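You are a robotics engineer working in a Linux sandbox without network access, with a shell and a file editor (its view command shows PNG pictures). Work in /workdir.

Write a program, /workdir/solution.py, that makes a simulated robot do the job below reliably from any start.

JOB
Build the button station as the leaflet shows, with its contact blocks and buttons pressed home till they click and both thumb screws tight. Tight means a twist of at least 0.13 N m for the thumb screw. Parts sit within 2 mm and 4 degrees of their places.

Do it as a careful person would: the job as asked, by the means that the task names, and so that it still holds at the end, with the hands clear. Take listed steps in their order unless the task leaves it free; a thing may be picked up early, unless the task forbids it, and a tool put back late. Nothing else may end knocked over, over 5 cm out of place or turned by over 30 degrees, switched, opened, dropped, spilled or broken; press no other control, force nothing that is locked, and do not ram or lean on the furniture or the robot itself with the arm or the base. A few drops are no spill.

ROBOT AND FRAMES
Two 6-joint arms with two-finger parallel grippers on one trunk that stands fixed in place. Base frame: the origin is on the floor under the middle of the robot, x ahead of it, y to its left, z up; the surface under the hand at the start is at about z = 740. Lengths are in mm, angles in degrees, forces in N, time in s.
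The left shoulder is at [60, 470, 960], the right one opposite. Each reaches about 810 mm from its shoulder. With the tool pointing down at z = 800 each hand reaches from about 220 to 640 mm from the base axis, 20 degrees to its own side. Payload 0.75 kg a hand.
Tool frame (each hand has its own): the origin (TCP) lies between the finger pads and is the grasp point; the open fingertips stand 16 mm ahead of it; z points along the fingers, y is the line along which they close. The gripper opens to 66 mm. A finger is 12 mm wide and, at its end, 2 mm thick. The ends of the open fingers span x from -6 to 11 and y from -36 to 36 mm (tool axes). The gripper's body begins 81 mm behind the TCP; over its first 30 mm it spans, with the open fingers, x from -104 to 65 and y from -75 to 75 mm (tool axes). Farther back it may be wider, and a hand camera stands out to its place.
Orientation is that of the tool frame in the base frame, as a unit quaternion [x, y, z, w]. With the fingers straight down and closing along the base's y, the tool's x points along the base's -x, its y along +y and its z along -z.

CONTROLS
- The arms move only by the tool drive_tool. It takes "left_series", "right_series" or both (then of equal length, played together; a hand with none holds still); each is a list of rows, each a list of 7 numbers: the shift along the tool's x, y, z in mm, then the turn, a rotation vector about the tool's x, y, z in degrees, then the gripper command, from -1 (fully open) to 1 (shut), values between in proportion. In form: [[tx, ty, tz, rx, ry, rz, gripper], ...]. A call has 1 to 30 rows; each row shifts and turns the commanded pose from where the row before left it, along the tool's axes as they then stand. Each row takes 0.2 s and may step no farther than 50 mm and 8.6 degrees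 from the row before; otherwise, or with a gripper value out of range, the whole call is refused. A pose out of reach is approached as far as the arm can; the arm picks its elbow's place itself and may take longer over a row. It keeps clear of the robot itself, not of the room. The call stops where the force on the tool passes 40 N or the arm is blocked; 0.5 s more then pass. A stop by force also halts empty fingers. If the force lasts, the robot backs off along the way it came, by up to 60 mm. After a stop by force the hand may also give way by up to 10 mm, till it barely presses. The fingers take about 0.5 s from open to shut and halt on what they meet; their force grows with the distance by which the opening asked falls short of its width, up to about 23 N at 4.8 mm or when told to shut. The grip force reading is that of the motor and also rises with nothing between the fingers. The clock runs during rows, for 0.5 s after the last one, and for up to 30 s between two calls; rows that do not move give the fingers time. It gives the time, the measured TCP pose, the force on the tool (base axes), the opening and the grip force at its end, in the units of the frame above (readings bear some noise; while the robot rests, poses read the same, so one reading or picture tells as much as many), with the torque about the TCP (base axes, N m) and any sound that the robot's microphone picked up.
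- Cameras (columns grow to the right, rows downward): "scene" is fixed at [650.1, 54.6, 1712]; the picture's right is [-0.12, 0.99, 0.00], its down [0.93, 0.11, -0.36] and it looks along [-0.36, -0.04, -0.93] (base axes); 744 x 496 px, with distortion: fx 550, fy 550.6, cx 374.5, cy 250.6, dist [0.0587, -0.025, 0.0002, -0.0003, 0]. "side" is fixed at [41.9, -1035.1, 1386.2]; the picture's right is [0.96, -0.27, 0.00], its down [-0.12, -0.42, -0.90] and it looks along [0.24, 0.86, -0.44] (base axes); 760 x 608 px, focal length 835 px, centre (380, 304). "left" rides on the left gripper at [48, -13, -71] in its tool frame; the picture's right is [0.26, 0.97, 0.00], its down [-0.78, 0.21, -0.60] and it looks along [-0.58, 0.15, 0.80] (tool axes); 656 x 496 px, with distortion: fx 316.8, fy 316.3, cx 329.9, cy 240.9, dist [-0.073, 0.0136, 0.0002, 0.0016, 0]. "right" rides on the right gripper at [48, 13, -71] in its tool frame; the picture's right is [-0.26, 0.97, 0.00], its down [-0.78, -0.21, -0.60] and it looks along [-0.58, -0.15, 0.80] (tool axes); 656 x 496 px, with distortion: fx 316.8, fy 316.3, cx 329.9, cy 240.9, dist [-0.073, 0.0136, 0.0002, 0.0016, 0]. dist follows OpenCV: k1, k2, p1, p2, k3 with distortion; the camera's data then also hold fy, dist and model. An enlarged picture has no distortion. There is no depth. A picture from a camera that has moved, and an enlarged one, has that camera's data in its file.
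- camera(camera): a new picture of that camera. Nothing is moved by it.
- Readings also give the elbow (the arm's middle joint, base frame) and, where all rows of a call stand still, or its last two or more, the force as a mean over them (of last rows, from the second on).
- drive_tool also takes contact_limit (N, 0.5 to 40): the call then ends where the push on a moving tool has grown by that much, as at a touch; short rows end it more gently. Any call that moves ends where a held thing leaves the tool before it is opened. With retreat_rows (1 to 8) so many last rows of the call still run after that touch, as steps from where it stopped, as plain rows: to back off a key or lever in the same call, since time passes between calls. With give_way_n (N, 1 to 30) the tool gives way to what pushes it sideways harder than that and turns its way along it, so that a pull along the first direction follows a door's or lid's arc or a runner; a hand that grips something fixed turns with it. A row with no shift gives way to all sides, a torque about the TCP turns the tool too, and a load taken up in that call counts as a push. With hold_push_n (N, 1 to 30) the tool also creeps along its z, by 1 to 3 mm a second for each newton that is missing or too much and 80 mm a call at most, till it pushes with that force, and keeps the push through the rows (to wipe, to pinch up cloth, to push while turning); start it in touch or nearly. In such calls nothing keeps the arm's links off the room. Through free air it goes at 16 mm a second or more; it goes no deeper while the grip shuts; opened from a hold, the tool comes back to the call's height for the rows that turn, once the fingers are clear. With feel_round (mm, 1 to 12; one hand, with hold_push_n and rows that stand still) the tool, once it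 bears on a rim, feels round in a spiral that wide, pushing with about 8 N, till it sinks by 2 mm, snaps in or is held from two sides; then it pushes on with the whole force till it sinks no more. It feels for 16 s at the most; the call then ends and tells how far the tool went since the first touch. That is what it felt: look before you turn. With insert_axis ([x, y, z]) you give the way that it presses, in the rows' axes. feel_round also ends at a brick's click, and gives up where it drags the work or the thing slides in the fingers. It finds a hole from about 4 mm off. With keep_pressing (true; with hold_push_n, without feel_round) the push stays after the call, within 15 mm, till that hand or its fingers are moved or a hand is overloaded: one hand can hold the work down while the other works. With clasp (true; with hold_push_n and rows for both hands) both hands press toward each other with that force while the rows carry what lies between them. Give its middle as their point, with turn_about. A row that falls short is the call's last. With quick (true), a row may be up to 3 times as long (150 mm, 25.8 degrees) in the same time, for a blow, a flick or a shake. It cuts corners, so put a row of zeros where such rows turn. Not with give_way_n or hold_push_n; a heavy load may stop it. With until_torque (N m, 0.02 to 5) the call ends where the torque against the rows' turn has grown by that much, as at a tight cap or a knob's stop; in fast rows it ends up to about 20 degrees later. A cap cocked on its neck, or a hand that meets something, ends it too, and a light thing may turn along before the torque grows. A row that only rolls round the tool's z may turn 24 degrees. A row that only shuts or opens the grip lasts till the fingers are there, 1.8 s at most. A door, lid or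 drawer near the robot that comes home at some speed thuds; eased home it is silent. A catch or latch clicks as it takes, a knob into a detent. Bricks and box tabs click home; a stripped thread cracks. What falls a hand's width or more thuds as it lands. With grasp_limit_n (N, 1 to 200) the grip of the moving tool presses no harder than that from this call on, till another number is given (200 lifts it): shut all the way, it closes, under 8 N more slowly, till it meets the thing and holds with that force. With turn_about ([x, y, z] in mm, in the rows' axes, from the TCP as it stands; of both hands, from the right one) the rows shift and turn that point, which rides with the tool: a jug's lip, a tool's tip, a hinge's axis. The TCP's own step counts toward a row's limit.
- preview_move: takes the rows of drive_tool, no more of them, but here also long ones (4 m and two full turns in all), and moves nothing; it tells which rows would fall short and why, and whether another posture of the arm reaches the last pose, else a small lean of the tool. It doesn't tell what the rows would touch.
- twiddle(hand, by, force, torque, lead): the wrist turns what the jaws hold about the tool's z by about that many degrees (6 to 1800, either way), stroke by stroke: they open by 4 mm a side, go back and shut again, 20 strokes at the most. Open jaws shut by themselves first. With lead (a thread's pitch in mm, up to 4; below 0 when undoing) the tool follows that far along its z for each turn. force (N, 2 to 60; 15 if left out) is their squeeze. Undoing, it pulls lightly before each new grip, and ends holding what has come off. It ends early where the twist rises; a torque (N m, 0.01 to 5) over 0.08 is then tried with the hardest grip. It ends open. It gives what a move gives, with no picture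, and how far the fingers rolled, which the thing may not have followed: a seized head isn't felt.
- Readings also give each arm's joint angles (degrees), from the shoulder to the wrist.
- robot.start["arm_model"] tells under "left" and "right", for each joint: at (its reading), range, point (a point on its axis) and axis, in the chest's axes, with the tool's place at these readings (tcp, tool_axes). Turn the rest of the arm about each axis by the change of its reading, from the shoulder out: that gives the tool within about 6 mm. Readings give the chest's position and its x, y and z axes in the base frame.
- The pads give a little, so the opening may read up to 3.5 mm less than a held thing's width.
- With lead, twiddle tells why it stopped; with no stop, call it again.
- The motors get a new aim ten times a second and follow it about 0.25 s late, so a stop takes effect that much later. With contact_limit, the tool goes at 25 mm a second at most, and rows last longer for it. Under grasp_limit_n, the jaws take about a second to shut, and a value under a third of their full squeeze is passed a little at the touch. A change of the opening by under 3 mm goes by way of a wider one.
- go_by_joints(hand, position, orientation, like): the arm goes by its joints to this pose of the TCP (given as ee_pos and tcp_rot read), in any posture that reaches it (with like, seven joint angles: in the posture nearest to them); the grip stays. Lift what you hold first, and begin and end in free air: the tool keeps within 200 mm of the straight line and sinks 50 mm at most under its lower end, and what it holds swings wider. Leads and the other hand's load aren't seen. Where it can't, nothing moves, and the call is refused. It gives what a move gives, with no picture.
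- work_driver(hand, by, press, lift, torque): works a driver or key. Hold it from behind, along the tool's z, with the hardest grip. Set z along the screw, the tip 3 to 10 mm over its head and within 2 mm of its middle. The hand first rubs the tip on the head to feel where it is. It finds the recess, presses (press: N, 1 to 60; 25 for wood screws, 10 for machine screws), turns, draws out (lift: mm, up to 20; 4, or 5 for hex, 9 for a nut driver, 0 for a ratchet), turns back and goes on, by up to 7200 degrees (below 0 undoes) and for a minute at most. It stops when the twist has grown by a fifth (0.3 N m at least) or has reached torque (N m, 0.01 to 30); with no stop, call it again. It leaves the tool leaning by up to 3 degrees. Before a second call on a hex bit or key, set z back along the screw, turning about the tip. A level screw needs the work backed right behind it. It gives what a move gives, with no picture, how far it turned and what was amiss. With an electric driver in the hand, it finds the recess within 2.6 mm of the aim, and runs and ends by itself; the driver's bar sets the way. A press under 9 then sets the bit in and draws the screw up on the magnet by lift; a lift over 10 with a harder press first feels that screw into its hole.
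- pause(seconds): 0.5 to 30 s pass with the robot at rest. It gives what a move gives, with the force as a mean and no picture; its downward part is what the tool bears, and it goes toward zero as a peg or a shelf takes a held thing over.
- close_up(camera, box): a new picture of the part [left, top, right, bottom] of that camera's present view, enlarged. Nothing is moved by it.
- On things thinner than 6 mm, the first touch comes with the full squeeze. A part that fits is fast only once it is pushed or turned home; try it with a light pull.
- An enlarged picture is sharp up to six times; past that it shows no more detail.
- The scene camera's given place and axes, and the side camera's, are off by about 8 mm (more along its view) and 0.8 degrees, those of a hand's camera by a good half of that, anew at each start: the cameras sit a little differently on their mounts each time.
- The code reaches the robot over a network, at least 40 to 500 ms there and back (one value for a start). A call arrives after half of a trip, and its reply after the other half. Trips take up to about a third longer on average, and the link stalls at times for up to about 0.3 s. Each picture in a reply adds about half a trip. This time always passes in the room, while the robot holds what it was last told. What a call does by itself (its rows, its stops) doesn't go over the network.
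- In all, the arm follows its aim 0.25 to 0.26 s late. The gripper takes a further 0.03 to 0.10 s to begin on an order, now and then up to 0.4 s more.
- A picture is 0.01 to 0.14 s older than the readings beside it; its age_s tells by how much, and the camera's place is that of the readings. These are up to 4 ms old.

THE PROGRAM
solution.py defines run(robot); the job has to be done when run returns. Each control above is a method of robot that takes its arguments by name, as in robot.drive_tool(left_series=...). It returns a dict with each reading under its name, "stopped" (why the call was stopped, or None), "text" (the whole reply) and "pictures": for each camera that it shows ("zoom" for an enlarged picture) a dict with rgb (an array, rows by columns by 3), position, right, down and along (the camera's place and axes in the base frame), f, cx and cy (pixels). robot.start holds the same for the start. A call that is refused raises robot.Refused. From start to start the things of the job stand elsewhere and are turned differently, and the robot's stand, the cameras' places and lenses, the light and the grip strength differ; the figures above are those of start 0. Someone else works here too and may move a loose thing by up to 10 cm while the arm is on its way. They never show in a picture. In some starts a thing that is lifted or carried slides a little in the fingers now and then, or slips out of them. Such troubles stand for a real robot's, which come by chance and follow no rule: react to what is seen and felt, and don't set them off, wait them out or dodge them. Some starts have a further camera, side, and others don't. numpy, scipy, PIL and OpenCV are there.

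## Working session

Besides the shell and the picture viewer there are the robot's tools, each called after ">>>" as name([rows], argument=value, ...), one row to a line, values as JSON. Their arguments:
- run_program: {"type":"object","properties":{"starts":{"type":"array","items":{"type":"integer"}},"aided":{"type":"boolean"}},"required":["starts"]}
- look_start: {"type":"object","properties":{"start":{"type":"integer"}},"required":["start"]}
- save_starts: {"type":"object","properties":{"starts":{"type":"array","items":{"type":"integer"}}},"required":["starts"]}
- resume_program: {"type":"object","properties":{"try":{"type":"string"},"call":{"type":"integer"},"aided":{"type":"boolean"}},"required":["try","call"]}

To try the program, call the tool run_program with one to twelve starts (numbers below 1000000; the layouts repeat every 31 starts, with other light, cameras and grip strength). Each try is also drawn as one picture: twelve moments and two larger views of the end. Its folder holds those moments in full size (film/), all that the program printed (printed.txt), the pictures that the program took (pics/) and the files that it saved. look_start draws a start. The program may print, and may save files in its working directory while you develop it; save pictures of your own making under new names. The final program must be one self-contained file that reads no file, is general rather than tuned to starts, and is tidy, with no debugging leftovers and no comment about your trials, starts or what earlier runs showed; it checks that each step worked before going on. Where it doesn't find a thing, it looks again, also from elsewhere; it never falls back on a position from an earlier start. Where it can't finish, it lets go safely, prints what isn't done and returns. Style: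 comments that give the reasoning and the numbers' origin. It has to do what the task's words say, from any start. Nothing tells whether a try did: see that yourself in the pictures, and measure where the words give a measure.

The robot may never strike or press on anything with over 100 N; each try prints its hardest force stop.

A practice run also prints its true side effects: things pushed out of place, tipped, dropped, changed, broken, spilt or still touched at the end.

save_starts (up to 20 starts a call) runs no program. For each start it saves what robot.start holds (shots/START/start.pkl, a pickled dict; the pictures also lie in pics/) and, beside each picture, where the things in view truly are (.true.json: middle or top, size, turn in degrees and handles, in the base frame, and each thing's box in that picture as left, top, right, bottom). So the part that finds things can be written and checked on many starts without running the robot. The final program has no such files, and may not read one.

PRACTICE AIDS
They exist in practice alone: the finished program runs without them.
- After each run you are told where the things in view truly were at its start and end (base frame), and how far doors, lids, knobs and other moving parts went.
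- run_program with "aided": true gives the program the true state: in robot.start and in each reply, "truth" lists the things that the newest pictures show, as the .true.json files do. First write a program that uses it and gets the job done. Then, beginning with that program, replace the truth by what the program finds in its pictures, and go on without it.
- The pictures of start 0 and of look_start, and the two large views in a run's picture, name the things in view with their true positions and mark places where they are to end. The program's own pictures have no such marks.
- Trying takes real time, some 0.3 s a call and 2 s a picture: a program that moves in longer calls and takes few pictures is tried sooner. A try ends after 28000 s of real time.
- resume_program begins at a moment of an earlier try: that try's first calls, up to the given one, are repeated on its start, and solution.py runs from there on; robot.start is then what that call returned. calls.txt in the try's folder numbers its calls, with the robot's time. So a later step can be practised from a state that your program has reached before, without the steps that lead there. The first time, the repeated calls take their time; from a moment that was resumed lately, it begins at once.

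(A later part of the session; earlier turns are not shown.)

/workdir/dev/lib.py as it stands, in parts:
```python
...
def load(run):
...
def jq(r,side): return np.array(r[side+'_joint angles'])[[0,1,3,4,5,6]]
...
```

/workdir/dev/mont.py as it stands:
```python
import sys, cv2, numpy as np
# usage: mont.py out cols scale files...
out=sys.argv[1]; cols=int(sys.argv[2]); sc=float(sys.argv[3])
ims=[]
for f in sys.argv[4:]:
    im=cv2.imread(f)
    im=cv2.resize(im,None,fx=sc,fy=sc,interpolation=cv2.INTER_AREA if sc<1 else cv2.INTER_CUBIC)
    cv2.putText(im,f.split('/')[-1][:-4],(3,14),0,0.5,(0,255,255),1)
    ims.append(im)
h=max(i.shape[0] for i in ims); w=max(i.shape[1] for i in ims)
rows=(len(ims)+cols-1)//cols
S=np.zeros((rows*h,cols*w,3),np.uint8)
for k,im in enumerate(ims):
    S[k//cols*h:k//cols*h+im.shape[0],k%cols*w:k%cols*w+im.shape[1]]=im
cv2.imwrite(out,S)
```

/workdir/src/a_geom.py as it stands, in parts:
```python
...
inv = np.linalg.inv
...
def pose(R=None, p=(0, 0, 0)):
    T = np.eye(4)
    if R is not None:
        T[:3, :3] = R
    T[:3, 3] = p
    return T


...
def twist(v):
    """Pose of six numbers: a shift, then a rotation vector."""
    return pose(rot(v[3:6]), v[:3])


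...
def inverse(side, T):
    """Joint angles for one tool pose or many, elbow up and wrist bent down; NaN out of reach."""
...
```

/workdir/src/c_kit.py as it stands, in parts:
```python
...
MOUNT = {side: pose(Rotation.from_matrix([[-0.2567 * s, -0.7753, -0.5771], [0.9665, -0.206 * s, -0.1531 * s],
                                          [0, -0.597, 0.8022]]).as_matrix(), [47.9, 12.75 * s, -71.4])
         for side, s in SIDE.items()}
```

```bash
cd /workdir; export OMP_NUM_THREADS=1; cat > dev/jt.py <<'E'
exec(open('/workdir/dev/lib.py').read())
run,side,pk,a,b=sys.argv[1:6]
L=load(run); A=pickle.load(open(pk,'rb'))['arms'][side]['aim']; last=None
for i,c in enumerate(L[1:]):
    if c['call']=='drive_tool' and side+'_series' in c['args']:
        for r in c['args'][side+'_series']: A=A@twist(np.array(r[:6]))
        if int(a)<=c['n']<=int(b) and not L[i+2]['pics']: print(c['n'],'   e(read)',jq(c['r'],side)-inverse(side,A))
    if c['pics']==[side]:
        d=json.load(open(c['file']+'.json')); T=pose(Rotation.from_matrix(np.column_stack([d['right'],d['down'],d['along']])).as_matrix(),d['position'])
        q=inverse(side,T@inv(MOUNT[side])); aim=inverse(side,A)
        if last is not None and int(a)<=c['n']<=int(b): print(c['n'],'daim',aim-last[0],'dq',q-last[1],'e',q-aim,'rd',(jq(c['read'],side)-q).round(1))
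        last=aim,q
print(q)
E
python dev/jt.py 012_start0 left runs/010_start0/world.pkl 1 31
```

```text
3    e(read) [-0.24  0.19  0.16  0.19  0.11 -0.22]
4    e(read) [-0.04 -0.03  0.34 -0.19  0.09 -0.22]
5    e(read) [ 0.27  0.26  0.64 -0.09  0.55 -0.12]
6    e(read) [ 0.08  1.71  0.25  0.01  0.1  -0.02]
7    e(read) [-0.22  1.89  0.75  0.01 -0.14 -0.02]
8    e(read) [-0.27  1.85  0.2   0.11 -0.14 -0.12]
9    e(read) [-0.17  1.75  0.2   0.11 -0.14 -0.12]
10    e(read) [-0.13  0.72  0.21  0.2   0.35  0.13]
12 daim [  37.22   30.59  -50.55   -8.3    12.92 -150.9 ] dq [  37.08   30.55  -51.02   -8.07   12.92 -151.27] e [-0.09  0.29  0.41  0.15 -0.21 -0.31] rd [ 0.1 -0.   0.1 -0.  -0.  -0.1]
14 daim [ 0.    0.05  0.25  0.76 -0.    0.36] dq [0.01 0.3  0.11 0.55 0.12 0.38] e [-0.08  0.54  0.26 -0.06 -0.08 -0.29] rd [ 0.  -0.   0.  -0.1 -0.1 -0. ]
16 daim [-0.18 -1.38  0.04 -0.    0.    0.  ] dq [-0.03 -0.02  0.39 -0.09  0.03  0.22] e [ 0.07  1.9   0.61 -0.15 -0.06 -0.08] rd [-0.  -0.   0.  -0.1  0.  -0.1]
18 daim [ 0.   -0.19 -1.08 -0.    0.    0.  ] dq [-0.01  0.02 -0.46  0.24 -0.   -0.06] e [ 0.06  2.11  1.23  0.09 -0.06 -0.13] rd [-0.  -0.   0.1 -0.  -0.1  0. ]
20 daim [ 0.    2.05  1.26 -0.32 -1.44  0.11] dq [ 0.01  0.45  0.18 -0.51 -1.41 -0.01] e [ 0.08  0.51  0.16 -0.1  -0.02 -0.26] rd [-0.  -0.1  0.1  0.   0.  -0.1]
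22 daim [-0.14 -1.27  1.13  0.91 -0.61  0.  ] dq [-0.01 -0.08  1.67  0.72 -0.78  0.36] e [ 0.2   1.71  0.69 -0.29 -0.2   0.1 ] rd [-0.  -0.   0.1 -0.   0.  -0. ]
24 daim [-0.16 -0.15 -1.02 -0.    0.   -0.7 ] dq [-0.21 -0.01 -1.12  0.32  0.39 -0.75] e [0.16 1.84 0.59 0.03 0.19 0.06] rd [-0.  -0.   0.2 -0.  -0.1 -0. ]
26 daim [-0.07 -0.19  1.58  0.   -0.46 -0.  ] dq [-0.11 -0.11  1.28  0.06 -0.53 -0.12] e [ 0.11  1.93  0.28  0.09  0.12 -0.07] rd [ 0.  0.  0.  0. -0.  0.]
28 daim [ 0.29 -0.12 -0.98 -0.69  0.    0.73] dq [ 0.03 -0.07  0.02 -0.77 -0.2   0.73] e [-0.15  1.98  1.28  0.01 -0.08 -0.07] rd [-0.   0.1 -0.  -0.  -0.  -0. ]
29    e(read) [-0.15  2.07  1.21 -0.16 -0.52 -0.08]
31 daim [ 0.07 -0.21 -0.05  0.85  0.    0.  ] dq [-0.21 -1.11  2.63  1.59 -4.91 -2.49] e [-0.43  1.09  3.95  0.76 -4.99 -2.56] rd [-0.  -0.   0.1 -0.  -0.   0.1]
[54.27 44.9  66.41  1.17 71.19 53.41]
```

```bash
cd /workdir; python - <<'E'
exec(open('/workdir/dev/lib.py').read())
L=load('012_start0')
for c in L:
    if c['n'] in (29,30,33,34,62,63,66,67,92,94,97,98) and 'clock' in c['r']:
        r=c['r']; print(c['n'],r['clock'],r['left_ee_pos'],jq(r,'left'),r['left_force'],r['left_torque'],r['stopped'] and r['stopped'][:50], np.round(c['args']['left_series'],1).tolist() if c['n'] in (34,67) else '')
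E
python dev/mont.py view/a.png 3 0.9 $(python - <<'E'
exec(open('/workdir/dev/lib.py').read())
L=load('012_start0'); print(*[c['file']+'.png' for c in L if c['n'] in (28,31,35,64,95,99)])
E
)
```

```text
29 203.2 [345.4, -47.1, 794.1] [  62.1   61.    40.5   -2.9   76.9 -118.3] [4.1, -8.1, -1.9] [0.12, 0.0, 0.01] None 
30 222.0 [347.2, -52.7, 790.3] [  61.8   60.    43.3   -2.    72.4 -120.7] [-9.7, 7.6, 9.9] [-0.03, -0.02, 0.05] None 
33 225.7 [346.8, -53.0, 790.7] [  61.9   59.9   43.4   -1.9   72.3 -120.9] [0.6, -3.0, -0.4] [0.06, 0.01, 0.02] None 
34 227.0 [366.6, -32.5, 809.7] [  59.4   59.7   40.1   -2.4   79.1 -121.2] [0.8, -1.6, -2.3] [-0.07, -0.04, 0.02] None [[0.5, 0.0, -16.6, 0.2, -0.2, 0.3, 0.2], [1.0, 0.8, -16.6, -0.0, -0.0, 0.0, 0.2], [1.0, 0.8, -16.6, -0.0, -0.0, 0.0, 0.2]]
62 275.8 [345.1, -5.8, 794.5] [  58.6   53.5   55.3    1.3   72.9 -123.5] [-2.8, 5.8, 0.5] [-0.07, -0.14, 0.0] None 
63 280.8 [343.4, -4.3, 781.5] [  58.6   53.6   57.6    1.4   69.9 -123.8] [0.2, -2.0, 5.3] [-0.04, -0.14, -0.01] stopped in row 3 (left hand): it sank and bears ag 
66 283.6 [343.4, -4.5, 781.3] [  58.6   53.6   57.7    1.5   69.7 -123.8] [1.8, -4.2, 0.1] [0.15, 0.03, 0.01] None 
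67 285.1 [343.2, -3.3, 828.8] [  58.6   49.6   56.     1.4   75.7 -123.8] [1.1, -1.1, -3.0] [-0.08, -0.08, -0.01] None [[1.6, 3.0, -11.3, -1.0, 0.6, 0.0, 0.2], [-0.6, -0.0, -16.7, -0.0, -0.0, 0.0, 0.2], [-0.6, -0.0, -16.7, -0.0, -0.0, 0.0, 0.2], [-0.6, -0.0, -16.7, -0.0, -0.0, 0.1, 0.2]]
92 325.8 [349.6, 37.5, 793.4] [55.8 46.7 69.   1.2 67.  54.1] [0.9, -1.9, -2.5] [0.06, 0.02, -0.03] None 
94 345.5 [357.0, 28.9, 791.0] [55.5 47.7 67.3  1.7 65.6 53.2] [-5.8, 1.9, 10.5] [-0.06, 0.0, 0.05] None 
97 348.8 [356.1, 29.0, 791.8] [55.5 47.7 67.3  1.8 65.8 53. ] [0.2, -1.0, 0.0] [0.11, 0.01, 0.01] None 
98 350.1 [363.3, 41.7, 821.7] [54.3 45.  66.3  1.2 71.2 53.3] [0.6, -0.9, -2.5] [-0.14, -0.05, 0.03] None 
```

View /workdir/view/a.png

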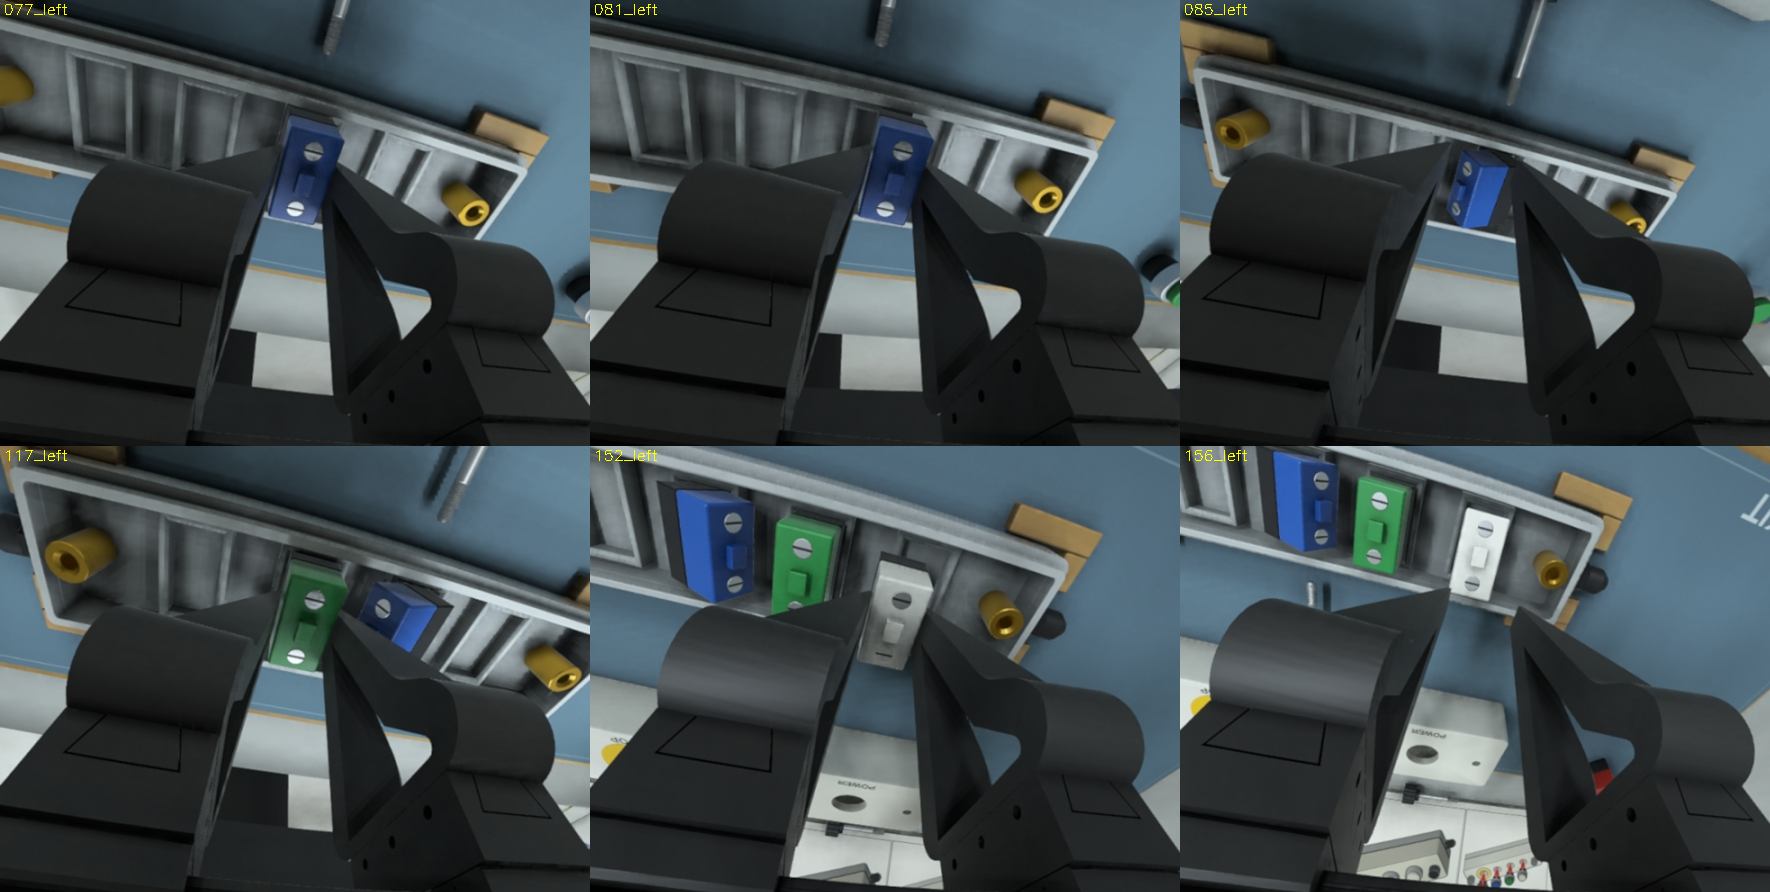

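```bash
cd /workdir; ls; wc -l src/*.py; cat dev/mk.sh; ls runs | tail -20
```

```text
__pycache__
dev
pics
runs
shots
solution.py
src
start0
view
  131 src/a_geom.py
  104 src/b_mesh.py
  134 src/c_kit.py
  229 src/d_vision.py
  167 src/e_world.py
  232 src/f_find.py
  258 src/g_plan.py
  180 src/h_arm.py
  168 src/i_job.py
 1603 total
#!/bin/bash
# usage: mk.sh extra-files...   (concatenates src and the given development files into solution.py)
cd /workdir; cat src/[a-z]_*.py "$@" > solution.py; python -m py_compile solution.py && wc -l solution.py
007_start26
007_start5
007_start7
008_start0
009_start32
009_start35
009_start36
009_start37
009_start40
009_start42
009_start43
009_start44
009_start46
009_start47
009_start51
009_start54
010_start0
010_start3
011_start0
012_start0
```

```bash
cd /workdir; cat src/a_geom.py src/h_arm.py
```

```text
import cv2
import numpy as np
from scipy.ndimage import maximum_filter1d
from scipy.optimize import linear_sum_assignment
from scipy.spatial import ConvexHull
from scipy.spatial.transform import Rotation

# ----------------------------------------------------------------------------------------------
# Poses (4 x 4 matrices, mm) and the arms' kinematics (degrees)
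# ----------------------------------------------------------------------------------------------

X, Y, Z = np.eye(3)
inv = np.linalg.inv
norm = np.linalg.norm


def unit(v):
    return v / (norm(v, axis=-1, keepdims=True) + 1e-12)


def pose(R=None, p=(0, 0, 0)):
    T = np.eye(4)
    if R is not None:
        T[:3, :3] = R
    T[:3, 3] = p
    return T


def rot(v):
    """Rotation matrix of a rotation vector in degrees."""
    return cv2.Rodrigues(np.radians(np.asarray(v, float)))[0]


def rotvec(R):
    return Rotation.from_matrix(R[:3, :3]).as_rotvec(degrees=True)


def turn(v):
    return pose(rot(v))


def shift(p):
    return pose(None, p)


def twist(v):
    """Pose of six numbers: a shift, then a rotation vector."""
    return pose(rot(v[3:6]), v[:3])


def untwist(T):
    return np.r_[T[:3, 3], rotvec(T)]


def apply(T, points):
    return np.asarray(points, float) @ T[:3, :3].T + T[:3, 3]


def apply_all(poses, points):
    return points @ np.swapaxes(poses[:, :3, :3], 1, 2) + poses[:, None, :3, 3]


def angle(a, b):
    return float(np.degrees(np.arccos(np.clip(unit(a) @ unit(b), -1, 1))))


def heading(v):
    return float(np.degrees(np.arctan2(v[1], v[0])))


def align(a, b):
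    """The least rotation that takes direction a to direction b."""
    axis = np.cross(a, b)
    if norm(axis) < 1e-9:
        axis = np.cross(a, X if abs(a[0]) < 0.9 else Y)
    return rot(unit(axis) * angle(a, b))


def frame(y, z, p):
    return pose(np.column_stack([np.cross(y, z), y, z]), p)


def nudge(T, v):
    """T shifted by v[:3] and turned about its own origin by v[3:], both in the outer axes."""
    return pose(rot(v[3:6]) @ T[:3, :3], T[:3, 3] + v[:3])


# Link lengths and joint ranges are those of robot.start["arm_model"], turned back to zero angles.
# The left arm counts its three roll joints the other way round.
SIDE = {"left": -1, "right": 1}
ELBOW_OFFSET, UPPER_ARM, FOREARM, HAND_LENGTH = 59.55, 300.0, 300.0, 199.74
Q_LOW = np.array([-175, -104, 2, -175, -105, -175.0])
Q_HIGH = np.array([175, 70, 178, 175, 126, 175.0])


def shoulder(side):
    return np.array([60.0, -470.0 * SIDE[side], 960.0])


def links(side, q):
    """The frames after each of the six joints; the last one stands at the TCP."""
    s = SIDE[side]
    steps = ((Z * s, shoulder(side)), (Y, 0 * X), (Y, [ELBOW_OFFSET, 0, UPPER_ARM]),
             (Z * s, FOREARM * Z), (Y, 0 * X), (Z * s, HAND_LENGTH * Z))
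    T, frames = np.eye(4), []
    for (axis, origin), value in zip(steps, q):
        T = T @ pose(rot(axis * value), origin)
        frames.append(T)
    return frames


def forward(side, q):
    return links(side, q)[-1]


def inverse(side, T):
    """Joint angles for one tool pose or many, elbow up and wrist bent down; NaN out of reach."""
    s = SIDE[side]
    x, y, z = np.moveaxis(T[..., :3, 3] - HAND_LENGTH * T[..., :3, 2] - shoulder(side), -1, 0)
    upper, bend = np.hypot(ELBOW_OFFSET, UPPER_ARM), np.arctan2(ELBOW_OFFSET, UPPER_ARM)
    c = (x * x + y * y + z * z - upper ** 2 - FOREARM ** 2) / (2 * upper * FOREARM)
    e = np.arccos(np.where(np.abs(c) <= 1, c, np.nan))
    swing = np.arctan2(y, x)
    lift = (np.arctan2(np.hypot(x, y), z) - bend
            - np.arctan2(FOREARM * np.sin(e), upper + FOREARM * np.cos(e)))
    (cs, cp), (ss, sp) = np.cos([swing, lift + e + bend]), np.sin([swing, lift + e + bend])
    # The tool's axes as seen from the forearm give the wrist's three angles.
    u, v, w = (np.einsum("i...,...ij->j...", np.array(axis), T[..., :3, :3])
               for axis in ((cs * cp, ss * cp, -sp), (-ss, cs, 0 * cs), (cs * sp, ss * sp, cp)))
    return np.degrees(np.stack([s * swing, lift, e + bend, s * np.arctan2(v[2], u[2]),
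                                np.arccos(np.clip(w[2], -1, 1)), s * np.arctan2(w[1], -w[0])], -1))


# ----------------------------------------------------------------------------------------------
# Moving an arm. All poses here are true ones; the readings' offsets are taken off on the way out.
# ----------------------------------------------------------------------------------------------

class Trouble(Exception):
    """A step did not go as it should."""


class Arm:
    """Each soft joint rests SAG below its aim and trails it by DRAG, in the way it last moved
    (its lean). Rows are steps from the robot's last command, so that is tracked as `aim`."""

    SAG = np.array([0, 1.0, 0.45, 0, 0, 0])
    DRAG = np.array([0.07, 0.58, 0.35, 0.15, 0.15, 0.13])
    SHUT = 0.0

    def __init__(self, world, side):
        self.world, self.side, self.robot = world, side, world.robot
        self.opening, self.lean, self.aim = OPEN, np.zeros(6), None
        self.part = self.hold = None        # what it carries, and the tool's pose in its frame
        self.parked = False
        self.note(self.robot.start)

    def note(self, reply):
        self.q = np.delete(reply[f"{self.side}_joint angles"], 2)
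        self.gap = self.world.gaps[self.side] = reply[f"{self.side}_finger_gap"]
        return reply

    @property
    def offsets(self):
        return self.world.x[World.JOINTS[self.side]]

    @property
    def tool(self):
        return forward(self.side, self.q + self.offsets)

    def joints(self, T):
        return inverse(self.side, T) - self.offsets

    def jump(self, q):
        """Go by joints, through free air. That also sets the command to a known pose."""
        self.lean = np.where(np.abs(q - self.q) > 2, np.sign(q - self.q), 0)
        self.aim = forward(self.side, q - self.SAG)
        self.note(self.robot.go_by_joints(
            hand=self.side, position=self.aim[:3, 3].tolist(), like=np.insert(q, 2, 0).tolist(),
            orientation=Rotation.from_matrix(self.aim[:3, :3]).as_quat().tolist()))

    def send(self, rows, **options):
        grip = 1 - 2 * self.opening / OPEN
        rows = [[*map(float, row), grip] for row in rows]
        self.parked = False
        return self.note(self.robot.drive_tool(**{f"{self.side}_series": rows}, **options))

    def follow(self, path, step=42, **options):
        """Go through these joint readings, straight from each to the next, step mm a row."""
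        if not np.isfinite(path).all():
            raise Trouble(f"the {self.side} arm cannot reach where it has to go")
        if self.aim is None:
            self.aim = forward(self.side, self.q - self.SAG + self.DRAG * self.lean)
        aim, last, rows = inverse(self.side, self.aim), self.q, []
        for q in path:
            lean = np.where(np.abs(q - last) > 0.02, np.sign(q - last), self.lean)
            slack = self.DRAG * (lean - self.lean)
            # The slack of joints that turn back is taken up first, so that all start together.
            for change in (slack, q - last) if np.abs(slack[1:3]).max() > 0.3 else (slack + q - last,):
                aim = aim + change
                goal = forward(self.side, aim)
                whole = untwist(inv(self.aim) @ goal)
                n = int(max(norm(whole[:3]) / step, norm(whole[3:]) / 8.2)) + 1
                stations = [self.aim @ twist(whole * k / n) for k in range(n + 1)]
                rows += [untwist(inv(a) @ b) for a, b in zip(stations, stations[1:])]
                self.aim = goal
            self.lean, last = lean, q
        for k in range(0, len(rows), 30):
            reply = self.send(rows[k:k + 30], **options)
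            if reply["stopped"]:
                self.aim = None
                return reply["stopped"]

    def line(self, goal, step=20, **options):
        """Move straight to a pose; gives the reason if the robot stopped short."""
        start = self.tool
        whole = np.r_[goal[:3, 3] - start[:3, 3], rotvec(goal @ inv(start))]
        n = int(norm(whole[:3]) / 25) + 1
        return self.follow(self.joints(np.array([nudge(start, whole * k / n) for k in range(1, n + 1)])),
                           step, **options)

    def correct(self, goal, point=0 * Z):
        """A small move that brings this point of the tool to where it is with the tool at goal.

        Joints stick and slip by tenths of a degree, so the wrist is left alone unless it is
        well off, and the first three joints make up for what it lacks.
        """
        q = self.joints(goal)
        q[3:] = np.where(np.abs(q - self.q)[3:] < 0.3, self.q[3:], q[3:])

        def spot(angles):
            return apply(forward(self.side, angles + self.offsets), point)

        rates = np.column_stack([spot(q + 0.1 * d) - spot(q) for d in np.eye(6)[:3]]) / 0.1
        q[:3] += np.linalg.solve(rates.T @ rates + 0.1 * np.eye(3), rates.T @ (apply(goal, point) - spot(q)))
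        q[:3] = np.where(np.abs(q - self.q)[:3] * norm(rates, axis=0) < 0.3, self.q[:3], q[:3])
        return self.follow([q], 12)

    def settle(self, goal, tolerance=1.2, point=0 * Z):
        for _ in range(4):
            off = untwist(inv(goal) @ self.tool)
            if norm(apply(goal, point) - apply(self.tool, point)) < tolerance and norm(off[3:]) < 1.5:
                break
            if self.correct(goal, point):
                break

    def travel(self, goal):
        """Go to a pose by the joints' shortest way, raised over whatever lies between."""
        terrain, start, end = Terrain(self.world, self.part), self.q + self.offsets, inverse(self.side, goal)
        if not np.isfinite(end).all():
            raise Trouble(f"the {self.side} arm cannot reach where it has to go")
        fine = np.linspace(start, end, 60)
        poses = np.array([forward(self.side, q) for q in fine])
        load = None if self.part is None else apply(inv(self.hold), self.part.kind.points)
        need = np.maximum(16 - terrain.headroom(poses, max(self.gap, self.opening), load), 0)
        lift = np.minimum(np.maximum.accumulate(need), np.maximum.accumulate(need[::-1])[::-1])
        # As few stations as rows are needed, each as high as its neighbourhood asks.
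        rows = sum(max(norm(d[:3]) / 40, norm(d[3:]) / 7.6) for d in map(untwist, inv(poses[:-1]) @ poses[1:]))
        n = int(rows) + 1
        lift = maximum_filter1d(lift, 2 * (30 // n) + 1, mode="nearest")
        path = []
        for s in np.linspace(0, 1, n + 1):
            T = forward(self.side, start + s * (end - start))
            T[2, 3] += np.interp(s, np.linspace(0, 1, 60), lift)
            # Raised, a stretched arm may fall short; it then draws in a little.
            while not inverse(self.side, T)[2] > 15:
                T[:2, 3] += 3 * unit(shoulder(self.side) - T[:3, 3] + HAND_LENGTH * T[:3, 2])[:2]
            path.append(T)
        path = path[int(lift[0] == 0):] + [goal] * int(lift[-1] > 0)
        stopped = self.follow(self.joints(np.array(path)))
        if stopped:
            raise Trouble(f"the {self.side} arm was stopped on its way: {stopped}")

    def grip(self, opening):
        self.opening = min(opening, OPEN)
        return self.send([np.zeros(6)])

    def park(self):
        """High up beside the table's near corner, where it hides nothing from the scene camera."""
        if not self.parked:
            s = SIDE[self.side]
            goal = pose(rot(-20 * s * Z) @ rot(180 * Y), [260, -560 * s, 1080])
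            if self.tool[2, 3] > 990:
                self.jump(self.joints(goal))
            else:
                self.travel(goal)
            self.parked = True

    def look(self, search=False):
        """A picture from this hand, which also tells better than the readings where the hand is."""
        world = self.world
        picture = world.shoot(self.side)
        self.q = picture.q
        held = self.part and (self.part.meshes, inv(self.hold @ world.mount(self.side)))
        picture.placed = world.learn(picture, search, held=held)
        return picture

    def viewpoints(self, point, distance):
        """Free poses from which this hand's camera has a point in the middle of its picture."""
        poses = np.array([turn(Z * yaw) @ turn(Y * (180 + pitch))
                          for yaw in range(0, 360, 20) for pitch in (-25, 0, 25)])
        poses[:, :3, 3] = point - (poses @ MOUNT[self.side] @ shift(distance * Z))[:, :3, 3]
        free = Terrain(self.world, self.part).headroom(poses, OPEN) > 25
        return poses[free & (strain(self.joints(poses)) < 2)]

    def overlook(self, take):
        """A pose above and behind a grasp, from which the camera sees what is to be gripped."""
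        for up, back in ((48, 22), (45, 0)):
            T = shift(up * Z) @ take @ shift(-back * Z)
            if self.joints(T)[2] > 15 and Terrain(self.world).headroom(T[None], OPEN)[0] > 3:
                break
        return T
```

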